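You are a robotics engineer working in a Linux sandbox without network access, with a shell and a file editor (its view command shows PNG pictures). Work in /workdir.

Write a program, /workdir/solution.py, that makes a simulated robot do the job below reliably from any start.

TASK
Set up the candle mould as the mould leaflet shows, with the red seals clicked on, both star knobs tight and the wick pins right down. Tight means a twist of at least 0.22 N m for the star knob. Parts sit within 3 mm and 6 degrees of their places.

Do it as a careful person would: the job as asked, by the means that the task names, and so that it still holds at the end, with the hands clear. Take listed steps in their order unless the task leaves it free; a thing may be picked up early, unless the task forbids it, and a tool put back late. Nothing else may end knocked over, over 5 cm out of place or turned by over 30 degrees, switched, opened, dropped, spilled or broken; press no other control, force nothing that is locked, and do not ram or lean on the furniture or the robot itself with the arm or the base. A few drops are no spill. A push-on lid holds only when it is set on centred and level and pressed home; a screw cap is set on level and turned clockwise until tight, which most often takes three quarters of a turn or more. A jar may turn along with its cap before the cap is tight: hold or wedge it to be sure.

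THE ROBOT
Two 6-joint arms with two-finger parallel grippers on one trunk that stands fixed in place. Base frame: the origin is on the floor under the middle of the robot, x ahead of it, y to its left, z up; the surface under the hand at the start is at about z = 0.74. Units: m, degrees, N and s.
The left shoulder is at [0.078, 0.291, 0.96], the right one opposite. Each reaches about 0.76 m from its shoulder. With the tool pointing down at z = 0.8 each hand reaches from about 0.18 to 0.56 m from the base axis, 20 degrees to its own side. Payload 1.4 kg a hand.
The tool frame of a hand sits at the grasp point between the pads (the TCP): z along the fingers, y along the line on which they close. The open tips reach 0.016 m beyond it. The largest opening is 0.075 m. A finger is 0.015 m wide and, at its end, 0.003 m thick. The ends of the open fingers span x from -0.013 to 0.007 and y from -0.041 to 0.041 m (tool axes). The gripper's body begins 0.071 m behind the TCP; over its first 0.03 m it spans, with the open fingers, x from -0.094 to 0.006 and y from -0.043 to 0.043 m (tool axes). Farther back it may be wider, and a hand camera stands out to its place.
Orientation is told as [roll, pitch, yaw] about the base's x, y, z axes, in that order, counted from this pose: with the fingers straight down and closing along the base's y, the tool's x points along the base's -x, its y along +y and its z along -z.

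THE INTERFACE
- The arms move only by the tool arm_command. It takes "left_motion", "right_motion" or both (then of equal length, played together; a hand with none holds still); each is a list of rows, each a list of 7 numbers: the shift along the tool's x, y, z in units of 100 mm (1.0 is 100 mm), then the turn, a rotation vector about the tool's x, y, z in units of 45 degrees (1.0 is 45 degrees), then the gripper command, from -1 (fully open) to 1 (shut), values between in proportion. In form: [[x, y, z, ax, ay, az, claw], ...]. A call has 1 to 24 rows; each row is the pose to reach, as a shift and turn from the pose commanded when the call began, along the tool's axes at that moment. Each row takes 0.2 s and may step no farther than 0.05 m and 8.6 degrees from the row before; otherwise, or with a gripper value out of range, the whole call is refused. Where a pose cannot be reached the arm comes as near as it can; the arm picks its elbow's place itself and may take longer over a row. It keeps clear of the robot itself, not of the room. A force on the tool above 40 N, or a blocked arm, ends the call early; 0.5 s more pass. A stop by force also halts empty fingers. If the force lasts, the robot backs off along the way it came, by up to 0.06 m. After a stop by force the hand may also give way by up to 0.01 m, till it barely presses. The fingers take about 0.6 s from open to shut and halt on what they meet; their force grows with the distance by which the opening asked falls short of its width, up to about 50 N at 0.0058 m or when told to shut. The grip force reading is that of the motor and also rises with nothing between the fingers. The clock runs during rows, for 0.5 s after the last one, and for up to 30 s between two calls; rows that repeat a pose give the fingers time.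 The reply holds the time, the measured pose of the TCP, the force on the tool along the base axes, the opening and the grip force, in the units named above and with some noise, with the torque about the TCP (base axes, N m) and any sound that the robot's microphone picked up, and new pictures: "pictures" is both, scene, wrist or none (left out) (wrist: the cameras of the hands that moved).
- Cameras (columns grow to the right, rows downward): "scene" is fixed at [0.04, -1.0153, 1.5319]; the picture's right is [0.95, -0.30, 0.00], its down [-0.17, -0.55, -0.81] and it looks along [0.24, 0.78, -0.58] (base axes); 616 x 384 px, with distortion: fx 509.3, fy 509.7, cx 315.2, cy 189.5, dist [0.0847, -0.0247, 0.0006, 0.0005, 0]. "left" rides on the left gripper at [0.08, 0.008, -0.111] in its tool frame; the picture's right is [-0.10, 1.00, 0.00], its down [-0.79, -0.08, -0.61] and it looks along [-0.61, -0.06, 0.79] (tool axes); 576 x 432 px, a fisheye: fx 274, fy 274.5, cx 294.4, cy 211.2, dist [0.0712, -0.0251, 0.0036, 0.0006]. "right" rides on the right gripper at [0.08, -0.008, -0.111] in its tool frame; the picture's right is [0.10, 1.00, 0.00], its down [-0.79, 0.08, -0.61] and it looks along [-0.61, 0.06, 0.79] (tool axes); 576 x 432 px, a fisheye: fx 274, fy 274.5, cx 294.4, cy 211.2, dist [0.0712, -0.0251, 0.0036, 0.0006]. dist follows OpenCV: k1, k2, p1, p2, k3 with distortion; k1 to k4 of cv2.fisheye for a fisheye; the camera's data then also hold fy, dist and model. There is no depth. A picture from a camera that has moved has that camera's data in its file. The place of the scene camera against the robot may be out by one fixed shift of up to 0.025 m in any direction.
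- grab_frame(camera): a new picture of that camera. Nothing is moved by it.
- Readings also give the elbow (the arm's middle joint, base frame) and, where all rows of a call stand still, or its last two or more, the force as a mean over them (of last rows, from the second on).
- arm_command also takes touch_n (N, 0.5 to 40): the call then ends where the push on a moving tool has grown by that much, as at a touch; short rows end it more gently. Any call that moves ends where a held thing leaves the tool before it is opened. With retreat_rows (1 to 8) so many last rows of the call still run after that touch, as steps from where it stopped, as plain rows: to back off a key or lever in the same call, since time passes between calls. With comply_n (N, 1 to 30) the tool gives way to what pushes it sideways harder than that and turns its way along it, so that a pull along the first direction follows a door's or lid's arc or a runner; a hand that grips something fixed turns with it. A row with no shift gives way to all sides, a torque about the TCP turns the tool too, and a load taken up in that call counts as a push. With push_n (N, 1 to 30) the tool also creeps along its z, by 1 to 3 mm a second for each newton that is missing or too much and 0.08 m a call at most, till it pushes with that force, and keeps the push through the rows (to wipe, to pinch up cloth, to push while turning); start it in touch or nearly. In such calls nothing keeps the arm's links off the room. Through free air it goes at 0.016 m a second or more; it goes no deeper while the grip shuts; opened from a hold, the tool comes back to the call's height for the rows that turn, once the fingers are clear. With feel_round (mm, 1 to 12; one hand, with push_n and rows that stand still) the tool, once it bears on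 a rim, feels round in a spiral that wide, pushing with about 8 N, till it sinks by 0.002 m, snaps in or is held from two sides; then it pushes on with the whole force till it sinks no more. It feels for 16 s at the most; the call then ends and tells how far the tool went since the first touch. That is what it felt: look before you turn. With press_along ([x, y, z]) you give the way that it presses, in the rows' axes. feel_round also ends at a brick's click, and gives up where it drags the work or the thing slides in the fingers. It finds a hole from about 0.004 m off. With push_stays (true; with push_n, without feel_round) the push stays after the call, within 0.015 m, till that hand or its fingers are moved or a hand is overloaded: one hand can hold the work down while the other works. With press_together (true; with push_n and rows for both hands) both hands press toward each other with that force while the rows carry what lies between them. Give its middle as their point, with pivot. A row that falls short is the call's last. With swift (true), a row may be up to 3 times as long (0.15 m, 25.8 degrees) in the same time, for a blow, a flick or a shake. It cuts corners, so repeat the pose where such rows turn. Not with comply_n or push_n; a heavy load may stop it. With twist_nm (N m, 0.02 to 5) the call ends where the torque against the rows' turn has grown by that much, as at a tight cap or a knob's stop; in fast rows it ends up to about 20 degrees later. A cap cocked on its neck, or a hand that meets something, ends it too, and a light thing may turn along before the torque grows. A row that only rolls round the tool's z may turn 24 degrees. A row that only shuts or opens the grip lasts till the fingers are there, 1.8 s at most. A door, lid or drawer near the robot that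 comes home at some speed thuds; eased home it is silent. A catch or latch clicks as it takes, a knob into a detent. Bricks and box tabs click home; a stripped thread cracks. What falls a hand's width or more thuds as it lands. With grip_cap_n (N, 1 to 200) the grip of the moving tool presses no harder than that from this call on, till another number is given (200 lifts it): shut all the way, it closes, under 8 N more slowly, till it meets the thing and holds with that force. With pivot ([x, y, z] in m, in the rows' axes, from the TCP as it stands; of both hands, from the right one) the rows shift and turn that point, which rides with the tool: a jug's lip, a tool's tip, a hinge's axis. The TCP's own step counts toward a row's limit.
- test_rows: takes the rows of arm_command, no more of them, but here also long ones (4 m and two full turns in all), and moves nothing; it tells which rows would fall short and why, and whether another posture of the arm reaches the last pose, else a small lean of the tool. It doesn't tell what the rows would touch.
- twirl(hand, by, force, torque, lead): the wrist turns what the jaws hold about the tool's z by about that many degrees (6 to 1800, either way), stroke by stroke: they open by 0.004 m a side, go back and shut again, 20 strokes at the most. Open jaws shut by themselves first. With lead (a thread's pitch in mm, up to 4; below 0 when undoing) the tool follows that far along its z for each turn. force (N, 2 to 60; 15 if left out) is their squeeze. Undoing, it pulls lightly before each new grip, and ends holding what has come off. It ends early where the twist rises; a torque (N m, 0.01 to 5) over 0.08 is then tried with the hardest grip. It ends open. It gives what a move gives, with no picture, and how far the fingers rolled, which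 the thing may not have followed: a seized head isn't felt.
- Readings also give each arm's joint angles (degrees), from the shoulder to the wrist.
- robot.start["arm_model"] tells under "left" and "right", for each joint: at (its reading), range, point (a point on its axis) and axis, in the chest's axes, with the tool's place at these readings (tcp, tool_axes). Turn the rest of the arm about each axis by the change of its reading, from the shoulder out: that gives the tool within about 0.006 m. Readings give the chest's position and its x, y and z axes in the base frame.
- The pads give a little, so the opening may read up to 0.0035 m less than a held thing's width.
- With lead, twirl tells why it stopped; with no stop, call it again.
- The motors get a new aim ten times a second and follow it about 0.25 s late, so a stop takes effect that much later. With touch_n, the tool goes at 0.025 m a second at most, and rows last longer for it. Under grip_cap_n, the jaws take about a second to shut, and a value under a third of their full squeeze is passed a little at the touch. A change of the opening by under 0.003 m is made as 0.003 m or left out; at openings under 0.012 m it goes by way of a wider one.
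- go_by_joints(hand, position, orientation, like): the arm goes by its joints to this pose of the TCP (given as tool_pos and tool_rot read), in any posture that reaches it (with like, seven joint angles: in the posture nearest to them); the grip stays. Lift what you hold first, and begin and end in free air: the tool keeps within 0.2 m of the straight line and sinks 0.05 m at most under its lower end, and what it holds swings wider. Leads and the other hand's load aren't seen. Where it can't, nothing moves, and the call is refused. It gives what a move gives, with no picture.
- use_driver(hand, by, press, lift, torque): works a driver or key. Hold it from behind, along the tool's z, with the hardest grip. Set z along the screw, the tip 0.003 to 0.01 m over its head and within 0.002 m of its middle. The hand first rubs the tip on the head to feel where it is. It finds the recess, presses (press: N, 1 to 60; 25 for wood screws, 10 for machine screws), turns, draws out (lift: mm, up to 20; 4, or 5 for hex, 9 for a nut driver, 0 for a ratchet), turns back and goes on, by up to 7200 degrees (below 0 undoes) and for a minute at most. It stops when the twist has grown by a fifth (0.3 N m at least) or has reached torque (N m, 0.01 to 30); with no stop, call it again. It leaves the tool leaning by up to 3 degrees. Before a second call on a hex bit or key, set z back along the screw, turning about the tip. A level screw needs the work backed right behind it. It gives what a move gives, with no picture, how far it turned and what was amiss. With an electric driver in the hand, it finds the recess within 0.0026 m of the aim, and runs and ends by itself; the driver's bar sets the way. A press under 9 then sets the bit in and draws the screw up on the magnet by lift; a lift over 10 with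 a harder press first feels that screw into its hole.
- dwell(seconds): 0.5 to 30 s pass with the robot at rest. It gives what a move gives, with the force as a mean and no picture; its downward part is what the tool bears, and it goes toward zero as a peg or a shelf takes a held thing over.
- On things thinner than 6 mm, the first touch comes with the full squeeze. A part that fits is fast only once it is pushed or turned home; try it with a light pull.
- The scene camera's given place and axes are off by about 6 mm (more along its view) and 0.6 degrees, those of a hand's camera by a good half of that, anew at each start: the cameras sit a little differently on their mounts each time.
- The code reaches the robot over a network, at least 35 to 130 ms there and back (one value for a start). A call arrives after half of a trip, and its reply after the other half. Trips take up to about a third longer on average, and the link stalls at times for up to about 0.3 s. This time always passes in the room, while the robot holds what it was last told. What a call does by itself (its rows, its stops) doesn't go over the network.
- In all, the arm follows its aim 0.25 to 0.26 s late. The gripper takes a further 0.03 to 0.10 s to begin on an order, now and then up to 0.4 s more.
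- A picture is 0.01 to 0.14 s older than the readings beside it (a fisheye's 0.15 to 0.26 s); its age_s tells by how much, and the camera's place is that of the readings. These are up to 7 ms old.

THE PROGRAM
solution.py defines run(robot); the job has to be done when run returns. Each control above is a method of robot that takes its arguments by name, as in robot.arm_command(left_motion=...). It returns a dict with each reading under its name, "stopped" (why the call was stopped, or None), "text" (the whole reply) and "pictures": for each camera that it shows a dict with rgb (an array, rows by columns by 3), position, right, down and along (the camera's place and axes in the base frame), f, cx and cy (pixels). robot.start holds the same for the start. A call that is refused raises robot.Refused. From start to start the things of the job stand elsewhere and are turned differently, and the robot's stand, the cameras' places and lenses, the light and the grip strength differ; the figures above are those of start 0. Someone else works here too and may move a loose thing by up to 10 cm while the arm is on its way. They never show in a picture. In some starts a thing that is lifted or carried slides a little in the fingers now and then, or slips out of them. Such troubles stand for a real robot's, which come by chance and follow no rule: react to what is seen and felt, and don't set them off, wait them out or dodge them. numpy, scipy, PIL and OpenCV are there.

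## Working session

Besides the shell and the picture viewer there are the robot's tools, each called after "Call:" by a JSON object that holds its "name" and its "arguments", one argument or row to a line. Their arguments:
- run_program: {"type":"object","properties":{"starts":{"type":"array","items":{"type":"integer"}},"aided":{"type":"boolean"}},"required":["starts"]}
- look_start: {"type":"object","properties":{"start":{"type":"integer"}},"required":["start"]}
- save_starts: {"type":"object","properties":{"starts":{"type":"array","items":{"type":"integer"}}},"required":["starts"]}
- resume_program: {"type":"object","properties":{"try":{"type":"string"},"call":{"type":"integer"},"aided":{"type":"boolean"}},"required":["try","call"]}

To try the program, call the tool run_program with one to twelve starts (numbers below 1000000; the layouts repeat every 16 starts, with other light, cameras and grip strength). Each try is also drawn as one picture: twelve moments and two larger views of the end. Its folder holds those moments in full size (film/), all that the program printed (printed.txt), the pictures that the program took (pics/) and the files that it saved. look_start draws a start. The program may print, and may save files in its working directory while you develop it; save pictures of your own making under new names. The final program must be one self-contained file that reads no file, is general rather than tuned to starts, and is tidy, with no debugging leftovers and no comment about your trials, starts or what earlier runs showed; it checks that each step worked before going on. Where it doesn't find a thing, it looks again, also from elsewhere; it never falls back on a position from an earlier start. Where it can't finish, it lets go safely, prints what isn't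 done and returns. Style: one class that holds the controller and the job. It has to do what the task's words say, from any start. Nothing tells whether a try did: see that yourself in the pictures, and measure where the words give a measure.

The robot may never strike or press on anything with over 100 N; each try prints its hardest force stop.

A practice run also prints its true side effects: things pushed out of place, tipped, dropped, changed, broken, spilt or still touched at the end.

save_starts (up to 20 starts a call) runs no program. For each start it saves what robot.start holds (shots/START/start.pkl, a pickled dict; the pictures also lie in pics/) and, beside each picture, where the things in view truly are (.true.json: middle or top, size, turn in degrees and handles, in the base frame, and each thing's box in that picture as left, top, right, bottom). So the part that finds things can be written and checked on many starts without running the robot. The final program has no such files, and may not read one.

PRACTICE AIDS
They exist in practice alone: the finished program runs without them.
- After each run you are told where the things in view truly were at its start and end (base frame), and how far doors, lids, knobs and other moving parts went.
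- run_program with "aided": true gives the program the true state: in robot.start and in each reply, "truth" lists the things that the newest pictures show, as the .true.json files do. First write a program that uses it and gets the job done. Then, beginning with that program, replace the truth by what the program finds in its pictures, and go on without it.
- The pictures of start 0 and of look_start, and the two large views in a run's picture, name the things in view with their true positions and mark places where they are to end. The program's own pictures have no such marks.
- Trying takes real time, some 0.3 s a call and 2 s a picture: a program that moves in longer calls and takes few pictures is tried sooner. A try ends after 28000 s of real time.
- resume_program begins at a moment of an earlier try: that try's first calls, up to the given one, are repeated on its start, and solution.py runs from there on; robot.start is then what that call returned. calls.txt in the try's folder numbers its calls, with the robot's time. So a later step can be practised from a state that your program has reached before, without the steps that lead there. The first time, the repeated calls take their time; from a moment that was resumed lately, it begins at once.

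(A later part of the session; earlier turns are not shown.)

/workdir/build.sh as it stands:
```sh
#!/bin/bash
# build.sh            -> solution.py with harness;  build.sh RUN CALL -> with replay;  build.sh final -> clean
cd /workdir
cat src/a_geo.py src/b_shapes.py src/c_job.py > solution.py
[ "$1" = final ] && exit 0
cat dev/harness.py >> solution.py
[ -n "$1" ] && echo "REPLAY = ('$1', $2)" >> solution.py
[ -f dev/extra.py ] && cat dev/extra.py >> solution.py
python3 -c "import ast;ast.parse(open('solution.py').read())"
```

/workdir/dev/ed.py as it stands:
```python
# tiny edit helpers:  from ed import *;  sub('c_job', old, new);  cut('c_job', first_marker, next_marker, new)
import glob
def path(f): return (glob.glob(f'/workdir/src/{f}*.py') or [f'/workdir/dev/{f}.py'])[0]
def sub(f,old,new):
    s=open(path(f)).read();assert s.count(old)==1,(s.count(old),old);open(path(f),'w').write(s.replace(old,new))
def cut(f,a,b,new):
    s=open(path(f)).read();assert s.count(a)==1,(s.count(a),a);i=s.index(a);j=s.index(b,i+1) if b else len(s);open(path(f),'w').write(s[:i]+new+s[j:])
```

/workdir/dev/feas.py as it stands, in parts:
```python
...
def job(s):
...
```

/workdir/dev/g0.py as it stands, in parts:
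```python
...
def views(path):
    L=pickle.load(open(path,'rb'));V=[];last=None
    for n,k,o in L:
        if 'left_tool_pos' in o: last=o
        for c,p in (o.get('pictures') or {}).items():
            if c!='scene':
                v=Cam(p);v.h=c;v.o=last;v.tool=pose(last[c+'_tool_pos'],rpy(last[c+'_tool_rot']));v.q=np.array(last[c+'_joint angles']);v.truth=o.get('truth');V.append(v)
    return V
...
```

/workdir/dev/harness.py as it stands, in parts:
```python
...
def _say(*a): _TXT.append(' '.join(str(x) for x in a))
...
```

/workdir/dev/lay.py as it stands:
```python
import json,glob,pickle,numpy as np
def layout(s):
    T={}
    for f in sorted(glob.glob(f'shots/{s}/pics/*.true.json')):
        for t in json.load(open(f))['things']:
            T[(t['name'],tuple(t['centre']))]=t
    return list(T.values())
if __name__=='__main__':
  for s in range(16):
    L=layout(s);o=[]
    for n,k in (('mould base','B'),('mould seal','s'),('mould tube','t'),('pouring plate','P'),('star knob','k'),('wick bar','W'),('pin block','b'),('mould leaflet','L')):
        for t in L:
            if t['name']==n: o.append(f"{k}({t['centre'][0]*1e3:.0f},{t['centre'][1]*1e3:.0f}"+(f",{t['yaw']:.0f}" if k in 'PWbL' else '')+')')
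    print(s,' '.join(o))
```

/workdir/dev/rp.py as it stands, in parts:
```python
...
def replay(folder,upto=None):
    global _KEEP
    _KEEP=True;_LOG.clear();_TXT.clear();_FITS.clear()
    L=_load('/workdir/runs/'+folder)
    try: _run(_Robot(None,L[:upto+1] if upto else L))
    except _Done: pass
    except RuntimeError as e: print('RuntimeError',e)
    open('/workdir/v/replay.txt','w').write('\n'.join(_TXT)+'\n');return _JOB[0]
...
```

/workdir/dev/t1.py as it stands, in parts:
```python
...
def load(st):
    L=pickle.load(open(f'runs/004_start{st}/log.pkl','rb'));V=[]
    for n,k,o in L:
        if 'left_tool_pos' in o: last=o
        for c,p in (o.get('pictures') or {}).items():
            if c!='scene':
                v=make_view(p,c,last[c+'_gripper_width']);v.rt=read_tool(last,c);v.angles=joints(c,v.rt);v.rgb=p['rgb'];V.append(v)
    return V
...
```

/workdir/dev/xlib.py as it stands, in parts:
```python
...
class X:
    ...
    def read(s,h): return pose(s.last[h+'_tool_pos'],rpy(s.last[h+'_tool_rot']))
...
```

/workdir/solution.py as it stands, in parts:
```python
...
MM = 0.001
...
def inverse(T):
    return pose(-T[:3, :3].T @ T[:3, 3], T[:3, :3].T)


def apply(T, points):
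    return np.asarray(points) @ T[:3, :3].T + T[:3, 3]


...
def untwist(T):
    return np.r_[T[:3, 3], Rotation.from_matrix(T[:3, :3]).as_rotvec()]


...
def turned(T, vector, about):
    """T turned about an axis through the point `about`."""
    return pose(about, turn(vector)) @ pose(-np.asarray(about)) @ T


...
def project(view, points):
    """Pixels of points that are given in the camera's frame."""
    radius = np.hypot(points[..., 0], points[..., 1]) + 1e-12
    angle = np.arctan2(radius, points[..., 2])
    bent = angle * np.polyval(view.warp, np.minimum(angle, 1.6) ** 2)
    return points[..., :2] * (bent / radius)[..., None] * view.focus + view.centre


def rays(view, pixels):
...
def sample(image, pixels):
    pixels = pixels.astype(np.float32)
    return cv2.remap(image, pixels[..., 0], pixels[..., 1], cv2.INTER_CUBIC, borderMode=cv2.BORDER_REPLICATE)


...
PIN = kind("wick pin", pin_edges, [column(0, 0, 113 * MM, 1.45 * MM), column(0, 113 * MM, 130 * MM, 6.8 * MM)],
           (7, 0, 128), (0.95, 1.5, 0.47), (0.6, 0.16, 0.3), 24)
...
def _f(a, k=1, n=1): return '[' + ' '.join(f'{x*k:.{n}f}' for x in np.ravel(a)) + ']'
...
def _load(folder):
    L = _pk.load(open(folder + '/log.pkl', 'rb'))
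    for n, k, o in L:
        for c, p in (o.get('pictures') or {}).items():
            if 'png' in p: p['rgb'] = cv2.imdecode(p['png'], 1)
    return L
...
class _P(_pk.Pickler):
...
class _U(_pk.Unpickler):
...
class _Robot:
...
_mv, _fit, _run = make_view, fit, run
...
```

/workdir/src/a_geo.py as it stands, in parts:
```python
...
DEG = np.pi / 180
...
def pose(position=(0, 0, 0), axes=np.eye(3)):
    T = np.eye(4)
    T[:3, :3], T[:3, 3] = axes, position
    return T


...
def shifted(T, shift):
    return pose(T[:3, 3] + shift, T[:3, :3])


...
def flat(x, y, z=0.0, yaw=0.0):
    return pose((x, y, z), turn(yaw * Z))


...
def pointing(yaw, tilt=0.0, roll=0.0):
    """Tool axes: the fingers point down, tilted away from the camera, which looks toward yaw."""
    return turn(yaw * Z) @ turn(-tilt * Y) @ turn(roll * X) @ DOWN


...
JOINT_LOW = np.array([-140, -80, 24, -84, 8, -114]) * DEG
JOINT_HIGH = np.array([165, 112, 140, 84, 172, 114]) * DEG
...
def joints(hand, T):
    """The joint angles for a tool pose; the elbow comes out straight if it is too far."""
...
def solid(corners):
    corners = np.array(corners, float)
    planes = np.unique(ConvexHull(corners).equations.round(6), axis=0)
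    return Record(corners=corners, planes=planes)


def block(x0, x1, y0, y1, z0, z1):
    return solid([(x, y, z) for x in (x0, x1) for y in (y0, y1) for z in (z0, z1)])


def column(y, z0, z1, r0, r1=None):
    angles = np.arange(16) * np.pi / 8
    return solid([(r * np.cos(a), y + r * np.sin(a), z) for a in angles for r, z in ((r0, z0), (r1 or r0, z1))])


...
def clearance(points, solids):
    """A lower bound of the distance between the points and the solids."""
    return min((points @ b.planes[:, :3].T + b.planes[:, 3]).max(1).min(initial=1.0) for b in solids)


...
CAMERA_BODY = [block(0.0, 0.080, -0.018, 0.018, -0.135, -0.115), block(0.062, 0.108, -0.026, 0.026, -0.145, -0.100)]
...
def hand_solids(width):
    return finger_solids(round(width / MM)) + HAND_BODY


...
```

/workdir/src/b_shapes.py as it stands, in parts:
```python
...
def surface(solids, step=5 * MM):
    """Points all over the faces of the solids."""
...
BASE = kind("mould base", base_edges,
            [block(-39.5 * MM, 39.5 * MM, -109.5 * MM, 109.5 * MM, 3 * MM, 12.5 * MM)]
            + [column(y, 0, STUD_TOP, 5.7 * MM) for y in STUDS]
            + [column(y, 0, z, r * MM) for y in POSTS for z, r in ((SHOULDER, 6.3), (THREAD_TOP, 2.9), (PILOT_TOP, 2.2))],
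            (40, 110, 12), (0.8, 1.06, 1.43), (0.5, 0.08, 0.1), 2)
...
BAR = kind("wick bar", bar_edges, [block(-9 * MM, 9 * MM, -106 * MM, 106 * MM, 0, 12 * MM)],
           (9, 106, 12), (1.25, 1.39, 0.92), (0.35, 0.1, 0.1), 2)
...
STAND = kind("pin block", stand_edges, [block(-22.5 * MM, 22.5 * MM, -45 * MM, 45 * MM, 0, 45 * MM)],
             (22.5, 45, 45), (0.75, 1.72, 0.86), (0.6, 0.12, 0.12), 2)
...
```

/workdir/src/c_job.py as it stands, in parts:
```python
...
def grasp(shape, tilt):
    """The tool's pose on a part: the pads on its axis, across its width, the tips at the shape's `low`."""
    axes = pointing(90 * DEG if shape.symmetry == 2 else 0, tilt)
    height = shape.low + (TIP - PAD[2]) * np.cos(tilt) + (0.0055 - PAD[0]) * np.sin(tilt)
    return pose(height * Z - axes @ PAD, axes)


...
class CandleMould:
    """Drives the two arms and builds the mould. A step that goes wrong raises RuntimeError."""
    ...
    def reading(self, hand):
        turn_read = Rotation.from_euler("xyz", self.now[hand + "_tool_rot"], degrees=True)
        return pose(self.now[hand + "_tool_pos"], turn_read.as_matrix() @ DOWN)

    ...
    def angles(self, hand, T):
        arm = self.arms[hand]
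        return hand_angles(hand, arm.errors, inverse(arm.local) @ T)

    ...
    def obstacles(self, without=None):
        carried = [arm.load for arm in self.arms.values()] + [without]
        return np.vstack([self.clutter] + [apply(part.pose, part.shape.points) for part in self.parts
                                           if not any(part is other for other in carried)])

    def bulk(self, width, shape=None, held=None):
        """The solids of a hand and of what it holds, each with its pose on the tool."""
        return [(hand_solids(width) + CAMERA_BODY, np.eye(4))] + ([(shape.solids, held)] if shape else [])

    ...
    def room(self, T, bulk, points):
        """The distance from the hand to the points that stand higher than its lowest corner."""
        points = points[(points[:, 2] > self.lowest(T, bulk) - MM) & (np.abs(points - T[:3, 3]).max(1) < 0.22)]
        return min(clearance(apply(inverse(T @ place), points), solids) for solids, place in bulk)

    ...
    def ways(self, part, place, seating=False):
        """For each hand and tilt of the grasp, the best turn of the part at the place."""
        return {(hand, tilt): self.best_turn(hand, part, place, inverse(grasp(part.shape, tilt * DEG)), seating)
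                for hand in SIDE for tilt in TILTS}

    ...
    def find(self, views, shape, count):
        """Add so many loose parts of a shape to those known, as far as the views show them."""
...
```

View /workdir/v/a.png

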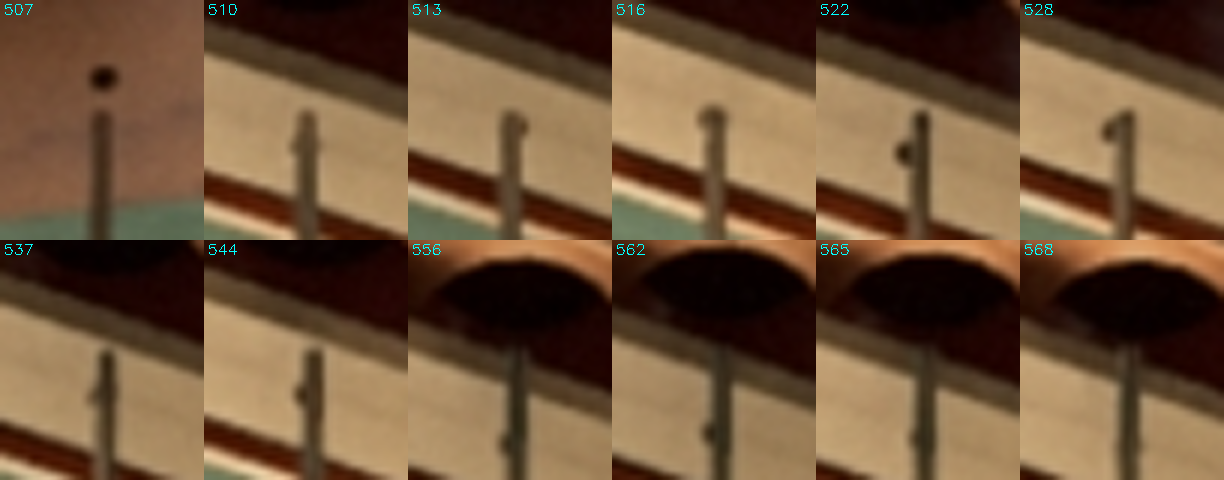

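```bash
cd /workdir && cat > dev/old.py <<'E'
# replay a run with its own solution.py, keep its fits:  python3 dev/old.py RUN  -> dev/fits_RUN.pkl
import sys,pickle
run_=sys.argv[1]
exec(open(f'/workdir/runs/{run_}/solution.py').read())
_KEEP=True
try: _run(_Robot(None,_load('/workdir/runs/'+run_)))
except (_Done,RuntimeError) as e: print(repr(e))
keep=[F for F in _FITS if len(F.views)==1 and F.views[0].n>=int(sys.argv[2])]
_P(open(f'/workdir/dev/fits_{run_}.pkl','wb')).dump(keep);print(len(keep))
E
python3 dev/old.py 015_start5 440
cat > /tmp/e.py <<'E'
import sys;sys.path.insert(0,'/workdir/dev')
from ed import *
s=open(path('b_')).read()
s+='''

# ---------------------------------------------------------------- the tip of a held pin

def find_pin_tip(view, T):
    """The pixel of the tip of the pin at about T, where the thin line of its shaft ends; None if unclear."""
    near, far = project(view, apply(inverse(view.camera) @ T, [(0, 0, 30 * MM), (0, 0, 0)]))
    along = (far - near) / np.linalg.norm(far - near)
    steps = np.arange(-40, 40, 0.25)
    line = far + steps[:, None] * along + np.array([-3, 0, 3])[:, None, None] * (-along[1], along[0])
    left, middle, right = np.sqrt(np.maximum(sample(view.colour, line), 0))
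    ridge = np.minimum(*(np.linalg.norm(middle - side, axis=1) for side in (left, right)))
    ends = np.arange(36, len(steps) - 12)
    jump, *beside = (np.linalg.norm(colour[ends + 6] - colour[ends - 6], axis=1) for colour in (middle, left, right))
    before = np.min([ridge[ends - back] for back in range(6, 37, 3)], axis=0)
    scores = np.minimum(before, jump - np.minimum(*beside)) - ridge[ends + 7]
    end = ends[(scores * np.exp(-0.5 * (steps[ends] / 20) ** 2)).argmax()]
    if scores[end - ends[0]] < 0.06:
        return None
    change = np.diff(middle[end - 10:end + 11], axis=0) @ (middle[end + 6] - middle[end - 6])
    weights = np.maximum(change - change.max() / 3, 0)
    return far + (weights @ (steps[end - 10:end + 10] + 0.125) / weights.sum() - 1.4) * along


def pin_toward(view, T, pixel):
    """The pin's pose T, swung about its head till its tip shows at the pixel."""
    length = 121 * MM
    head, eye, ray = apply(T, length * Z), view.camera[:3, 3], view.camera[:3, :3] @ rays(view, pixel)
    nearest = eye + ray * (ray @ (head - eye))
    tip = nearest + ray * np.sqrt(max(0, length ** 2 - (head - nearest) @ (head - nearest)))
    return turned(T, np.cross(T[:3, 2], (head - tip) / length), head)
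'''
open(path('b_'),'w').write(s)
E
python3 /tmp/e.py
cat > dev/p2.py <<'E'
import sys;sys.path.insert(0,'/workdir/dev')
from rp import *
from rp import _U,_six,_f
Fs=_U(open('dev/fits_015_start5.pkl','rb')).load()
for F in Fs:
    v=F.views[0]
    if F.shape is PIN and v.width<.02:
        p=find_pin_tip(v,F.r.pose)
        print(v.n,None if p is None else _f(p,1,2),'' if p is None else _f(untwist(inverse(v.tool)@pin_toward(v,F.r.pose,p))[:3],1e3),_f(apply(inverse(v.tool)@F.r.pose,121*MM*Z),1e3))
E
python3 dev/p2.py | column -c 200
```

```text
RuntimeError('the wick pin does not go into its place')
101bash: column: command not found
Exception ignored on flushing sys.stdout:
BrokenPipeError: [Errno 32] Broken pipe
```

```bash
cd /workdir && python3 dev/p2.py | paste - - 
```

```text
507 [302.44 91.53] [28.5 -0.3 130.4] [-4.0 0.1 13.8]	510 [302.90 91.54] [28.5 0.1 130.6] [-4.4 0.1 14.1]
513 [302.88 91.59] [28.4 0.1 130.8] [-4.4 0.2 14.3]	516 [303.03 90.88] [29.1 0.2 130.7] [-4.7 0.3 14.5]
519 [303.10 91.78] [28.2 0.4 131.2] [-4.7 0.2 14.7]	522 [303.21 89.05] [30.8 0.1 130.5] [-4.8 0.3 14.9]
528 None  [-4.9 0.3 15.0]	531 [303.46 91.47] [28.4 0.6 131.4] [-5.0 0.2 15.1]
534 [303.39 91.54] [28.4 0.6 131.5] [-5.1 0.4 15.2]	537 [303.46 91.92] [28.0 0.7 131.8] [-5.2 0.4 15.4]
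544 [303.91 91.65] [28.2 1.1 131.9] [-5.3 0.4 15.6]	547 [303.95 92.13] [27.7 1.2 132.2] [-5.4 0.4 15.8]
550 None  [-5.6 0.4 16.0]	553 [304.13 89.31] [30.4 1.0 131.6] [-5.6 0.4 16.1]
556 None  [-5.6 0.5 16.0]	562 None  [-5.6 0.5 16.0]
565 None  [-5.6 0.5 16.1]	568 None  [-5.6 0.5 16.0]
571 None  [-5.6 0.4 16.0]	574 None  [-5.5 0.4 15.9]
580 None  [-5.4 0.4 15.7]	583 None  [-5.3 0.4 15.6]
586 None  [-5.3 0.4 15.7]	589 None  [-5.3 0.4 15.6]
592 None  [-5.3 0.4 15.6]	616 [303.70 82.98] [36.4 -0.1 129.3] [-1.7 -0.0 14.5]
619 [303.72 81.37] [37.8 -0.2 129.4] [-2.1 0.1 15.1]	624 [305.10 77.76] [41.2 0.5 128.5] [-2.4 0.2 15.6]
627 [305.15 77.68] [41.2 0.6 128.8] [-2.7 0.2 16.0]	630 [305.08 77.70] [41.1 0.5 129.0] [-2.9 0.2 16.3]
637 [305.83 73.56] [45.0 0.7 127.7] [-3.0 0.3 16.6]	640 [305.83 73.61] [44.9 0.7 127.9] [-3.1 0.3 16.9]
643 [305.74 73.37] [45.1 0.6 128.0] [-3.3 0.4 17.1]	646 [305.75 73.51] [44.9 0.6 128.1] [-3.4 0.3 17.2]
653 [305.70 72.69] [45.6 0.5 127.9] [-3.5 0.4 17.4]	656 [305.77 73.02] [45.3 0.6 128.2] [-3.6 0.4 17.6]
659 [305.70 72.89] [45.4 0.5 128.3] [-3.7 0.4 17.7]	662 [305.69 72.56] [45.7 0.5 128.2] [-3.8 0.4 17.8]
669 None  [-3.8 0.4 17.8]	672 None  [-3.9 0.4 18.0]
```

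```bash
cd /workdir && cat > dev/f3.py <<'E'
import sys;sys.path.insert(0,'/workdir/dev')
from feas import *
from rp import _f
for s in (1,3):
    j,b=job(s)
    j.parts=[p for p in j.parts if p.shape in (BASE,BAR,PIN,STAND)]
    bar=[p for p in j.parts if p.shape is BAR][0]
    a=j.ways(bar,bar.pose);e=j.ways(bar,BAR.places[0],True)
    print(s,'start',{k:round(v.cost) for k,v in a.items() if v.cost<1e9},'end',{k:round(v.cost) for k,v in e.items() if v.cost<1e9})
    for flip in (0,1):
      for off in (-60,0,60):
        for t in (0,20):
            T=bar.pose@flat(0,0,0,flip*np.pi)@flat(0,off*MM)@grasp(BAR,t*DEG)
            print('  ',flip,off,t,_f(j.angles('right',T),1/DEG,0),f"room {j.room(T,j.bulk(.036),j.obstacles(bar))*1e3:.0f}")
E
python3 dev/f3.py; python3 -c "
import pickle;s=pickle.load(open('shots/0/start.pkl','rb'));print([j['range'] for j in s['arm_model']['right']['joints']] if 'joints' in s['arm_model']['right'] else s['arm_model']['right'])"
```

```text
1 start {} end {('left', 20): 7, ('left', 25): 2, ('left', 30): 2, ('left', 35): 2, ('left', 40): 2, ('right', 0): 4, ('right', 5): 2, ('right', 10): 2, ('right', 15): 2, ('right', 20): 2, ('right', 25): 2, ('right', 30): 2, ('right', 35): 2, ('right', 40): 2}
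   0 -60 0 [1 85 14 80 90 -94] room 11
   0 -60 20 [-6 85 14 85 70 -101] room 10
   0 0 0 [7 85 14 80 90 -88] room 4
   0 0 20 [1 84 14 82 70 -95] room 11
   0 60 0 [14 85 14 80 90 -81] room 3
   0 60 20 [7 84 14 80 70 -88] room 5
   1 -60 0 [5 85 14 80 90 90] room 3
   1 -60 20 [12 85 14 83 110 97] room 5
   1 0 0 [-1 85 14 80 90 84] room 12
   1 0 20 [5 84 14 81 110 90] room 8
   1 60 0 [-7 85 14 80 90 78] room 24
   1 60 20 [-1 84 14 79 110 84] room 17
3 start {} end {('left', 20): 7, ('left', 25): 1, ('left', 30): 1, ('left', 35): 1, ('left', 40): 1, ('right', 0): 2, ('right', 5): 2, ('right', 10): 2, ('right', 15): 2, ('right', 20): 2, ('right', 25): 2, ('right', 30): 2, ('right', 35): 2, ('right', 40): 2}
   0 -60 0 [-24 13 151 16 90 -63] room 37
   0 -60 20 [-41 7 156 13 70 -79] room 108
   0 0 0 [-11 18 143 19 90 -50] room 21
   0 0 20 [-24 9 153 7 72 -62] room 66
   0 60 0 [-1 24 132 23 90 -40] room 9
   0 60 20 [-11 14 147 5 75 -48] room 23
   1 -60 0 [-15 16 146 18 90 126] room 17
   1 -60 20 [-4 24 131 40 104 139] room 9
   1 0 0 [-29 11 153 15 90 112] room 73
   1 0 20 [-14 18 142 33 106 128] room 28
   1 60 0 [-47 9 156 14 90 94] room 106
   1 60 20 [-28 12 150 26 109 114] room 84
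{'at': [29.0, 12.38, 0.0, 86.71, 80.51, 89.65, 28.81], 'range': [[-148.0, 173.0], [-88.0, 118.0], [0.0, 0.0], [2.0, 175.0], [-88.0, 88.0], [2.0, 178.0], [-118.0, 118.0]], 'point': [[0.06, -0.3, -0.0409], [0.0775, -0.2903, 0.0], [0.0775, -0.2903, 0.0], [0.127, -0.2628, 0.2579], [0.3469, -0.1409, 0.2784], [0.3819, -0.1216, 0.2046], [0.3474, -0.1404, 0.1691]], 'axis': [[0.0, 0.0, 1.0], [-0.4848, 0.8746, 0.0], [0.0, 0.0, 0.0], [-0.4848, 0.8746, 0.0], [-0.4848, 0.8746, 0.0], [-0.8746, -0.4848, -0.0068], [0.003, 0.0086, -1.0]], 'slides': [False, False, False, False, False, False, False], 'tcp': [0.3038, -0.1394, 0.0379], 'tool_axes': [[-1.0, -0.0034, -0.003], [-0.0034, 1.0, 0.0086], [0.003, 0.0086, -1.0]]}
```

```bash
cd /workdir && cat > dev/extra.py <<'E'

def _run(robot):
    s=CandleMould(robot); h='right'; A=s.reading(h)
    for x,y in ((.263,-.37),(.24,-.33),(.22,-.30),(.20,-.28),(.2,-.12)):
        o=[]
        for yaw in (-90,-50,0,50,90):
            T=pose((x,y,.757),pointing(yaw*DEG)); st=untwist(inverse(A)@T); U=shifted(T,.15*Z); s0=untwist(inverse(A)@U)
            r=robot.r.test_rows(right_motion=[[*(u[:3]/.1),*(u[3:]/(45*DEG)),-1] for u in (s0,st)])
            t=[l for l in r['text'].split('\n') if l and not l.startswith(('left_','right_','chest','clock'))]
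            o.append(f"{yaw}:q3={joints(h,T)[2]/DEG:.0f} "+' '.join(t)[:130])
        _say(x,y,*o,sep) if 0 else _say(x,y,'\n   '+'\n   '.join(o))
E
./build.sh
```

```text
(no output)
```

Call:
{"name": "run_program", "arguments": {
  "starts": [3],
  "aided": true
}}

```text
start 3: the program ran to its end; ended at 1 s after 25 calls; force stops 0; side effects: none; picture: runs/016_start3/film.png
truly, at the start (base frame, m): mould tube middle [0.438, 0.16, 0.78], turned 17.0 degrees; wick pin middle [0.488, -0.239, 0.811], turned -89.0 degrees; mould tube middle [0.529, -0.045, 0.78], turned 10.0 degrees; wick pin middle [0.487, -0.286, 0.811], turned -89.0 degrees; pouring plate middle [0.253, 0.071, 0.747], turned 116.0 degrees; wick bar middle [0.263, -0.37, 0.746], turned -141.0 degrees; mould seal middle [0.445, 0.044, 0.75], turned 82.0 degrees; star knob middle [0.41, -0.317, 0.75], turned -94.0 degrees; mould seal middle [0.373, 0.053, 0.75], turned -85.0 degrees; star knob middle [0.556, -0.415, 0.75], turned -11.0 degrees; mould base middle [0.385, -0.125, 0.806], turned -90.0 degrees; pin block middle [0.488, -0.262, 0.762], turned -89.0 degrees; brass link middle [0.463, 0.413, 0.76], turned -90.0 degrees; mould leaflet middle [0.678, -0.138, 0.873], turned -88.0 degrees; brass link middle [0.463, 0.457, 0.76], turned -90.0 degrees; brass link middle [0.535, 0.413, 0.76], turned -90.0 degrees
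truly, at the end (base frame, m): mould tube middle [0.438, 0.16, 0.78], turned 17.0 degrees; wick pin middle [0.488, -0.239, 0.811], turned -89.0 degrees; mould tube middle [0.529, -0.045, 0.78], turned 10.0 degrees; wick pin middle [0.487, -0.286, 0.811], turned -89.0 degrees; pouring plate middle [0.253, 0.071, 0.747], turned 116.0 degrees; wick bar middle [0.263, -0.37, 0.746], turned -141.0 degrees; mould seal middle [0.445, 0.044, 0.75], turned 82.0 degrees; star knob middle [0.41, -0.317, 0.75], turned -94.0 degrees; mould seal middle [0.373, 0.053, 0.75], turned -85.0 degrees; star knob middle [0.556, -0.415, 0.75], turned -11.0 degrees; mould base middle [0.385, -0.125, 0.806], turned -90.0 degrees; pin block middle [0.488, -0.262, 0.762], turned -89.0 degrees; brass link middle [0.463, 0.413, 0.76], turned -90.0 degrees; mould leaflet middle [0.678, -0.138, 0.873], turned -88.0 degrees; brass link middle [0.463, 0.457, 0.76], turned -90.0 degrees; brass link middle [0.535, 0.413, 0.76], turned -90.0 degrees
```

```bash
cd /workdir && cat runs/016_start3/log.txt | cut -c1-170; rm dev/extra.py
```

```text
0.263 -0.37 
   -90:q3=144 every row is in reach
   -50:q3=139 every row is in reach
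   0:q3=138 every row is in reach
   50:q3=144 every row is in reach
   90:q3=151 every row is in reach
0.24 -0.33 
   -90:q3=153 every row is in reach
   -50:q3=148 every row is in reach
   0:q3=146 every row is in reach
   50:q3=150 every row is in reach
   90:q3=157 every row is in reach
0.22 -0.3 
   -90:q3=160 right hand would fall short: row 2 (row 2: the arm would meet the robot's body; short by 0.061 m and 0.0 degrees; no clear posture
   -50:q3=154 every row is in reach
   0:q3=151 right hand would fall short: row 2 (row 2: the arm would meet the robot's body; short by 0.138 m and 0.0 degrees; another posture 
   50:q3=154 every row is in reach
   90:q3=160 right hand would fall short: row 2 (row 2: the arm would meet the robot's body; short by 0.061 m and 0.0 degrees; no clear posture
0.2 -0.28 
   -90:q3=165 right hand would fall short: row 2 (row 2: the arm would meet the robot's body; short by 0.119 m and 0.0 degrees; no clear posture
   -50:q3=159 right hand would fall short: row 2 (row 2: the arm would meet the robot's body; short by 0.119 m and 0.0 degrees; no clear posture
   0:q3=156 right hand would fall short: row 1, 2 (row 1: the arm would meet the robot's body; short by 0.008 m and 0.0 degrees; no clear post
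   50:q3=158 right hand would fall short: row 2 (row 2: the arm would meet the robot's body; short by 0.119 m and 0.0 degrees; no clear posture
   90:q3=163 right hand would fall short: row 2 (row 2: the arm would meet the robot's body; short by 0.119 m and 0.0 degrees; no clear posture
0.2 -0.12 
   -90:q3=153 right hand would fall short: row 1, 2 (row 1: joint 6 at its end (1 is at the shoulder); short by 0.017 m and 12.0 degrees; no cle
   -50:q3=147 right hand would fall short: row 2 (row 2: the arm would meet the robot's body; short by 0.118 m and 0.0 degrees; no clear posture
   0:q3=138 every row is in reach
   50:q3=135 right hand would fall short: row 2 (row 2: the arm would meet the robot's body; short by 0.118 m and 0.0 degrees; no clear posture
   90:q3=137 right hand would fall short: row 2 (row 2: the arm would meet the robot's body; short by 0.119 m and 0.0 degrees; no clear posture
cpu 0.12180388499999995
```

```bash
cd /workdir && cat > dev/extra.py <<'E'

def _run(robot):
    s=CandleMould(robot); h='right'; A=s.reading(h); out=[]
    def test(x,y,z,yaw,tilt):
        T=pose((x,y,z),pointing(yaw*DEG,tilt*DEG)); U=pose((.32,y*.7-.05,.93),pointing(yaw*DEG*.8,tilt*DEG)); V=pose((x+.05,y,z+.02),T[:3,:3])
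        r=robot.r.test_rows(right_motion=[[*(u[:3]/.1),*(u[3:]/(45*DEG)),-1] for u in (untwist(inverse(A)@P) for P in (U,V,T))])
        t=' '.join(l for l in r['text'].split('\n') if l and not l.startswith(('left_','right_','chest','clock')))
        out.append((x,y,z,yaw,tilt,t)); return 'every row' in t or ('row 3' not in t and ', 3' not in t)
    for z in (.757,.91):
      for y in (-.46,-.38,-.3,-.2,-.12,0,.07):
        for yaw in (-135,-90,-45,0,45,90,135):
          for tilt in (0,30):
            q=joints(h,pose((.26,y,z),pointing(yaw*DEG,tilt*DEG)))
            if abs(q[5])>112*DEG or abs(q[3])>86*DEG or q[2]<20*DEG: continue
            lo,hi=.12,.36
            for _ in range(5):
                m=(lo+hi)/2
                if test(m,y,z,yaw,tilt): hi=m
                else: lo=m
    _pk.dump(out,open('probe.pkl','wb'))
E
./build.sh
```

```text
(no output)
```

Call:
{"name": "run_program", "arguments": {
  "starts": [3],
  "aided": true
}}

```text
start 3: the program ran to its end; ended at 31 s after 690 calls; force stops 0; side effects: none; picture: runs/017_start3/film.png
truly, at the start (base frame, m): mould tube middle [0.438, 0.16, 0.78], turned 17.0 degrees; wick pin middle [0.488, -0.239, 0.811], turned -89.0 degrees; mould tube middle [0.529, -0.045, 0.78], turned 10.0 degrees; wick pin middle [0.487, -0.286, 0.811], turned -89.0 degrees; pouring plate middle [0.253, 0.071, 0.747], turned 116.0 degrees; wick bar middle [0.263, -0.37, 0.746], turned -141.0 degrees; mould seal middle [0.445, 0.044, 0.75], turned 82.0 degrees; star knob middle [0.41, -0.317, 0.75], turned -94.0 degrees; mould seal middle [0.373, 0.053, 0.75], turned -85.0 degrees; star knob middle [0.556, -0.415, 0.75], turned -11.0 degrees; mould base middle [0.385, -0.125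, 0.806], turned -90.0 degrees; pin block middle [0.488, -0.262, 0.762], turned -89.0 degrees; brass link middle [0.463, 0.413, 0.76], turned -90.0 degrees; mould leaflet middle [0.678, -0.138, 0.873], turned -88.0 degrees; brass link middle [0.463, 0.457, 0.76], turned -90.0 degrees; brass link middle [0.535, 0.413, 0.76], turned -90.0 degrees
truly, at the end (base frame, m): mould tube middle [0.438, 0.16, 0.78], turned 17.0 degrees; wick pin middle [0.488, -0.239, 0.811], turned -89.0 degrees; mould tube middle [0.529, -0.045, 0.78], turned 10.0 degrees; wick pin middle [0.487, -0.286, 0.811], turned -89.0 degrees; pouring plate middle [0.253, 0.071, 0.747], turned 116.0 degrees; wick bar middle [0.263, -0.37, 0.746], turned -141.0 degrees; mould seal middle [0.445, 0.044, 0.75], turned 82.0 degrees; star knob middle [0.41, -0.317, 0.75], turned -94.0 degrees; mould seal middle [0.373, 0.053, 0.75], turned -85.0 degrees; star knob middle [0.556, -0.415, 0.75], turned -11.0 degrees; mould base middle [0.385, -0.125, 0.806], turned -90.0 degrees; pin block middle [0.488, -0.262, 0.762], turned -89.0 degrees; brass link middle [0.463, 0.413, 0.76], turned -90.0 degrees; mould leaflet middle [0.678, -0.138, 0.873], turned -88.0 degrees; brass link middle [0.463, 0.457, 0.76], turned -90.0 degrees; brass link middle [0.535, 0.413, 0.76], turned -90.0 degrees
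```

```bash
cd /workdir && rm dev/extra.py; cat > dev/b1.py <<'E'
import sys,pickle;sys.path.insert(0,'/workdir/dev')
from rp import *
from rp import _f
O=pickle.load(open('runs/017_start3/probe.pkl','rb'))
G={}
for x,y,z,yaw,tilt,t in O: G.setdefault((z,y,yaw,tilt),[]).append((x,'every row' in t or ('row 3' not in t and ', 3' not in t),t))
pts=np.vstack([b.corners for b in hand_solids(.075)+CAMERA_BODY])
for k,v in G.items():
    ok=[x for x,g,t in v if g];bad=[(x,t) for x,g,t in v if not g]
    if not bad: continue
    x,t=max(bad);z,y,yaw,tilt=k;xm=(x+min(ok+[.36]))/2
    T=pose((xm,y,z),pointing(yaw*DEG,tilt*DEG));P=apply(T,pts);i=P[:,0].argmin()
    why='body' if 'body' in t else t[t.find('(')+8:][:12]
    if why=='body': print(z,y,yaw,tilt,f'x{xm*1e3:.0f} q3 {joints("right",T)[2]/DEG:.0f}',_f(P[i],1e3,0))
E
python3 dev/b1.py | paste - - -
```

```text
0.757 -0.46 -135 0 x229 q3 144 [117 -481 807]	0.757 -0.46 -135 30 x229 q3 141 [143 -454 847]	0.757 -0.46 -90 30 x221 q3 158 [157 -516 847]
0.757 -0.46 -45 0 x154 q3 145 [59 -402 902]	0.757 -0.46 -45 30 x281 q3 154 [145 -361 829]	0.757 -0.46 0 0 x169 q3 147 [61 -486 902]
0.757 -0.46 0 30 x206 q3 160 [40 -486 829]	0.757 -0.46 45 0 x214 q3 146 [119 -518 902]	0.757 -0.46 45 30 x221 q3 143 [85 -559 829]
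0.757 -0.38 -135 0 x274 q3 149 [162 -401 807]	0.757 -0.38 -90 0 x221 q3 151 [157 -474 807]	0.757 -0.38 -90 30 x221 q3 162 [157 -436 847]
0.757 -0.38 -45 0 x214 q3 148 [119 -322 902]	0.757 -0.38 -45 30 x281 q3 161 [145 -281 829]	0.757 -0.38 0 0 x191 q3 154 [83 -406 902]
0.757 -0.38 0 30 x311 q3 156 [145 -406 829]	0.757 -0.38 45 0 x214 q3 154 [119 -438 902]	0.757 -0.38 45 30 x229 q3 158 [93 -479 829]
0.757 -0.38 90 0 x221 q3 160 [157 -286 807]	0.757 -0.3 -90 0 x221 q3 160 [157 -394 807]	0.757 -0.3 -90 30 x221 q3 157 [157 -356 847]
0.757 -0.3 -45 0 x214 q3 155 [119 -242 902]	0.757 -0.3 -45 30 x281 q3 160 [145 -201 829]	0.757 -0.3 0 0 x206 q3 154 [98 -326 902]
0.757 -0.3 0 30 x311 q3 160 [145 -326 829]	0.757 -0.3 45 0 x214 q3 155 [119 -358 902]	0.757 -0.3 45 30 x266 q3 163 [130 -399 829]
0.757 -0.3 90 0 x221 q3 160 [157 -206 807]	0.757 -0.3 90 30 x221 q3 157 [157 -244 847]	0.757 -0.2 -90 0 x221 q3 159 [157 -294 807]
0.757 -0.2 -45 0 x206 q3 154 [111 -142 902]	0.757 -0.2 -45 30 x281 q3 147 [145 -101 829]	0.757 -0.2 0 0 x191 q3 152 [83 -226 902]
0.757 -0.2 0 30 x311 q3 154 [145 -226 829]	0.757 -0.2 45 0 x214 q3 146 [119 -258 902]	0.757 -0.2 45 30 x266 q3 163 [130 -299 829]
0.757 -0.2 90 0 x221 q3 148 [157 -106 807]	0.757 -0.2 90 30 x221 q3 162 [157 -144 847]	0.757 -0.2 135 0 x274 q3 146 [162 -179 807]
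0.757 -0.12 -45 0 x206 q3 145 [111 -62 902]	0.757 -0.12 -45 30 x281 q3 131 [145 -21 829]	0.757 -0.12 0 0 x169 q3 144 [61 -146 902]
0.757 -0.12 0 30 x311 q3 142 [145 -146 829]	0.757 -0.12 45 0 x214 q3 132 [119 -178 902]	0.757 -0.12 45 30 x266 q3 154 [130 -219 829]
0.757 -0.12 90 0 x221 q3 134 [157 -26 807]	0.757 -0.12 90 30 x221 q3 156 [157 -64 847]	0.757 -0.12 135 0 x274 q3 133 [162 -99 807]
0.757 -0.12 135 30 x244 q3 135 [158 -126 847]	0.757 0 -45 0 x206 q3 122 [111 58 902]	0.757 0 0 0 x169 q3 118 [61 -26 902]
0.757 0 0 30 x311 q3 116 [145 -26 829]	0.757 0 45 30 x266 q3 132 [130 -99 829]	0.757 0 90 30 x221 q3 136 [157 56 847]
0.757 0 135 30 x244 q3 117 [158 -6 847]	0.91 -0.46 -90 30 x139 q3 148 [74 -516 1000]	0.91 -0.46 -45 30 x206 q3 145 [70 -361 982]
0.91 -0.38 -135 0 x161 q3 143 [49 -401 960]	0.91 -0.38 -90 30 x169 q3 147 [104 -436 1000]	0.91 -0.38 -45 0 x176 q3 135 [81 -322 1055]
0.91 -0.38 -45 30 x244 q3 146 [108 -281 982]	0.91 -0.38 0 0 x131 q3 142 [23 -406 1055]	0.91 -0.38 0 30 x154 q3 150 [-12 -406 982]
0.91 -0.38 45 0 x161 q3 142 [66 -438 1055]	0.91 -0.38 45 30 x161 q3 142 [25 -479 982]	0.91 -0.38 90 0 x191 q3 143 [127 -286 960]
0.91 -0.3 -90 0 x184 q3 143 [119 -394 960]	0.91 -0.3 -90 30 x184 q3 142 [119 -356 1000]	0.91 -0.3 -45 0 x161 q3 143 [66 -242 1055]
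0.91 -0.3 -45 30 x191 q3 149 [55 -201 982]	0.91 -0.3 0 0 x206 q3 135 [98 -326 1055]	0.91 -0.3 0 30 x281 q3 144 [115 -326 982]
0.91 -0.3 45 0 x161 q3 143 [66 -358 1055]	0.91 -0.3 45 30 x191 q3 149 [55 -399 982]	0.91 -0.3 90 0 x184 q3 143 [119 -206 960]
0.91 -0.3 90 30 x184 q3 142 [119 -244 1000]	0.91 -0.2 -90 0 x184 q3 143 [119 -294 960]	0.91 -0.2 -45 0 x146 q3 143 [51 -142 1055]
0.91 -0.2 0 30 x146 q3 148 [-20 -226 982]	0.91 -0.2 45 0 x161 q3 135 [66 -258 1055]	0.91 -0.2 45 30 x221 q3 148 [85 -299 982]
0.91 -0.2 90 30 x131 q3 150 [67 -144 1000]	0.91 -0.2 135 0 x139 q3 142 [27 -179 960]	0.91 -0.12 45 30 x176 q3 145 [40 -219 982]
0.91 0 0 30 x131 q3 113 [-35 -26 982]		
```

View /workdir/start0/pics/000_scene.png

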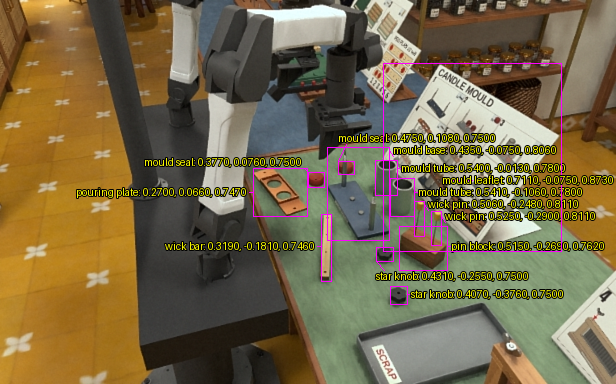

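```bash
cd /workdir && cat > dev/b2.py <<'E'
import sys,pickle;sys.path.insert(0,'/workdir/dev')
from rp import *
from rp import _f
O=pickle.load(open('runs/017_start3/probe.pkl','rb'))
P=surface(hand_solids(.075)+CAMERA_BODY,.025);print(len(P))
for X0,Z0,R,H in ((.16,.85,.07,1.1),(.162,.855,.075,1.1),(.162,.855,.085,1.1),(.162,.85,.08,1.2)):
    col=solid(column(-.3,.8,H,R).corners+(.06,0,0))
    B=[block(-.2,X0,-.5,.5,.6,Z0),col];bad=[];lost=0;n=0
    for x,y,z,yaw,tilt,t in O:
        g='every row' in t or ('row 3' not in t and ', 3' not in t)
        T=pose((x,y,z),pointing(yaw*DEG,tilt*DEG));q=joints('right',T);hi=JOINT_HIGH.copy();hi[2]=158*DEG
        m=min((q-JOINT_LOW).min(),(hi-q).min())>0 and clearance(apply(T,P),B)>0
        if m and not g: bad.append((round(x,3),y,z,yaw,tilt,round(q[2]/DEG),t[32:60]))
        lost+=g and not m;n+=g
    print(X0,Z0,R,H,'wrongly allowed',len(bad),'lost',lost,'of',n)
    for b in bad[:6]: print('   ',b)
E
python3 dev/b2.py
```

```text
210
0.16 0.85 0.07 1.1 wrongly allowed 92 lost 98 of 387
    (0.21, -0.46, 0.757, 45, 0, 147, ' 3 (row 3: the arm would mee')
    (0.21, -0.38, 0.757, 45, 0, 155, ' 3 (row 3: the arm would mee')
    (0.21, -0.3, 0.757, -45, 0, 156, ' 3 (row 3: the arm would mee')
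    (0.21, -0.3, 0.757, 45, 0, 156, ' 3 (row 3: the arm would mee')
    (0.18, -0.2, 0.757, 0, 0, 154, ' 3 (row 3: the arm would mee')
    (0.188, -0.2, 0.757, 0, 0, 152, ' 3 (row 3: the arm would mee')
0.162 0.855 0.075 1.1 wrongly allowed 86 lost 127 of 387
    (0.18, -0.2, 0.757, 0, 0, 154, ' 3 (row 3: the arm would mee')
    (0.188, -0.2, 0.757, 0, 0, 152, ' 3 (row 3: the arm would mee')
    (0.3, 0, 0.757, -45, 30, 98, ' 2, 3 (row 2: the arm would ')
    (0.33, 0, 0.757, -45, 30, 93, ' 2, 3 (row 2: the arm would ')
    (0.345, 0, 0.757, -45, 30, 91, ' 2, 3 (row 2: the arm would ')
    (0.352, 0, 0.757, -45, 30, 89, ' 2, 3 (row 2: the arm would ')
0.162 0.855 0.085 1.1 wrongly allowed 84 lost 141 of 387
    (0.3, 0, 0.757, -45, 30, 98, ' 2, 3 (row 2: the arm would ')
    (0.33, 0, 0.757, -45, 30, 93, ' 2, 3 (row 2: the arm would ')
    (0.345, 0, 0.757, -45, 30, 91, ' 2, 3 (row 2: the arm would ')
    (0.352, 0, 0.757, -45, 30, 89, ' 2, 3 (row 2: the arm would ')
    (0.24, 0, 0.757, 45, 0, 101, ' 2, 3 (row 2: the arm would ')
    (0.247, 0, 0.757, 45, 0, 99, ' 2, 3 (row 2: the arm would ')
0.162 0.85 0.08 1.2 wrongly allowed 84 lost 134 of 387
    (0.3, 0, 0.757, -45, 30, 98, ' 2, 3 (row 2: the arm would ')
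    (0.33, 0, 0.757, -45, 30, 93, ' 2, 3 (row 2: the arm would ')
    (0.345, 0, 0.757, -45, 30, 91, ' 2, 3 (row 2: the arm would ')
    (0.352, 0, 0.757, -45, 30, 89, ' 2, 3 (row 2: the arm would ')
    (0.24, 0, 0.757, 45, 0, 101, ' 2, 3 (row 2: the arm would ')
    (0.247, 0, 0.757, 45, 0, 99, ' 2, 3 (row 2: the arm would ')
```

```bash
cd /workdir && sed -i "s/if m and not g: bad/if m and not g and 'short: row 3' in t: bad/; s/((.16,.85,.07,1.1),.*):/((.162,.85,.07,1.1),(.162,.85,.078,1.05),(.162,.85,.08,1.08),(.162,.85,.085,1.05)):/; s/bad\[:6\]/bad[:9]/" dev/b2.py && python3 dev/b2.py
```

```text
210
0.162 0.85 0.07 1.1 wrongly allowed 7 lost 109 of 387
    (0.18, -0.2, 0.757, 0, 0, 154, ' 3 (row 3: the arm would mee')
    (0.188, -0.2, 0.757, 0, 0, 152, ' 3 (row 3: the arm would mee')
    (0.352, 0.07, 0.757, 0, 0, 56, ' 3 (row 3: the arm would mee')
    (0.255, 0.07, 0.757, 90, 30, 115, ' 3 (row 3: the arm would mee')
    (0.24, 0, 0.91, -45, 30, 90, ' 3 (row 3: the arm would mee')
    (0.128, 0, 0.91, 0, 30, 112, ' 3 (row 3: the arm would mee')
    (0.33, 0, 0.91, 45, 0, 64, ' 3 (row 3: the arm would mee')
0.162 0.85 0.078 1.05 wrongly allowed 5 lost 131 of 387
    (0.352, 0.07, 0.757, 0, 0, 56, ' 3 (row 3: the arm would mee')
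    (0.255, 0.07, 0.757, 90, 30, 115, ' 3 (row 3: the arm would mee')
    (0.24, 0, 0.91, -45, 30, 90, ' 3 (row 3: the arm would mee')
    (0.128, 0, 0.91, 0, 30, 112, ' 3 (row 3: the arm would mee')
    (0.33, 0, 0.91, 45, 0, 64, ' 3 (row 3: the arm would mee')
0.162 0.85 0.08 1.08 wrongly allowed 5 lost 134 of 387
    (0.352, 0.07, 0.757, 0, 0, 56, ' 3 (row 3: the arm would mee')
    (0.255, 0.07, 0.757, 90, 30, 115, ' 3 (row 3: the arm would mee')
    (0.24, 0, 0.91, -45, 30, 90, ' 3 (row 3: the arm would mee')
    (0.128, 0, 0.91, 0, 30, 112, ' 3 (row 3: the arm would mee')
    (0.33, 0, 0.91, 45, 0, 64, ' 3 (row 3: the arm would mee')
0.162 0.85 0.085 1.05 wrongly allowed 5 lost 141 of 387
    (0.352, 0.07, 0.757, 0, 0, 56, ' 3 (row 3: the arm would mee')
    (0.255, 0.07, 0.757, 90, 30, 115, ' 3 (row 3: the arm would mee')
    (0.24, 0, 0.91, -45, 30, 90, ' 3 (row 3: the arm would mee')
    (0.128, 0, 0.91, 0, 30, 112, ' 3 (row 3: the arm would mee')
    (0.33, 0, 0.91, 45, 0, 64, ' 3 (row 3: the arm would mee')
```

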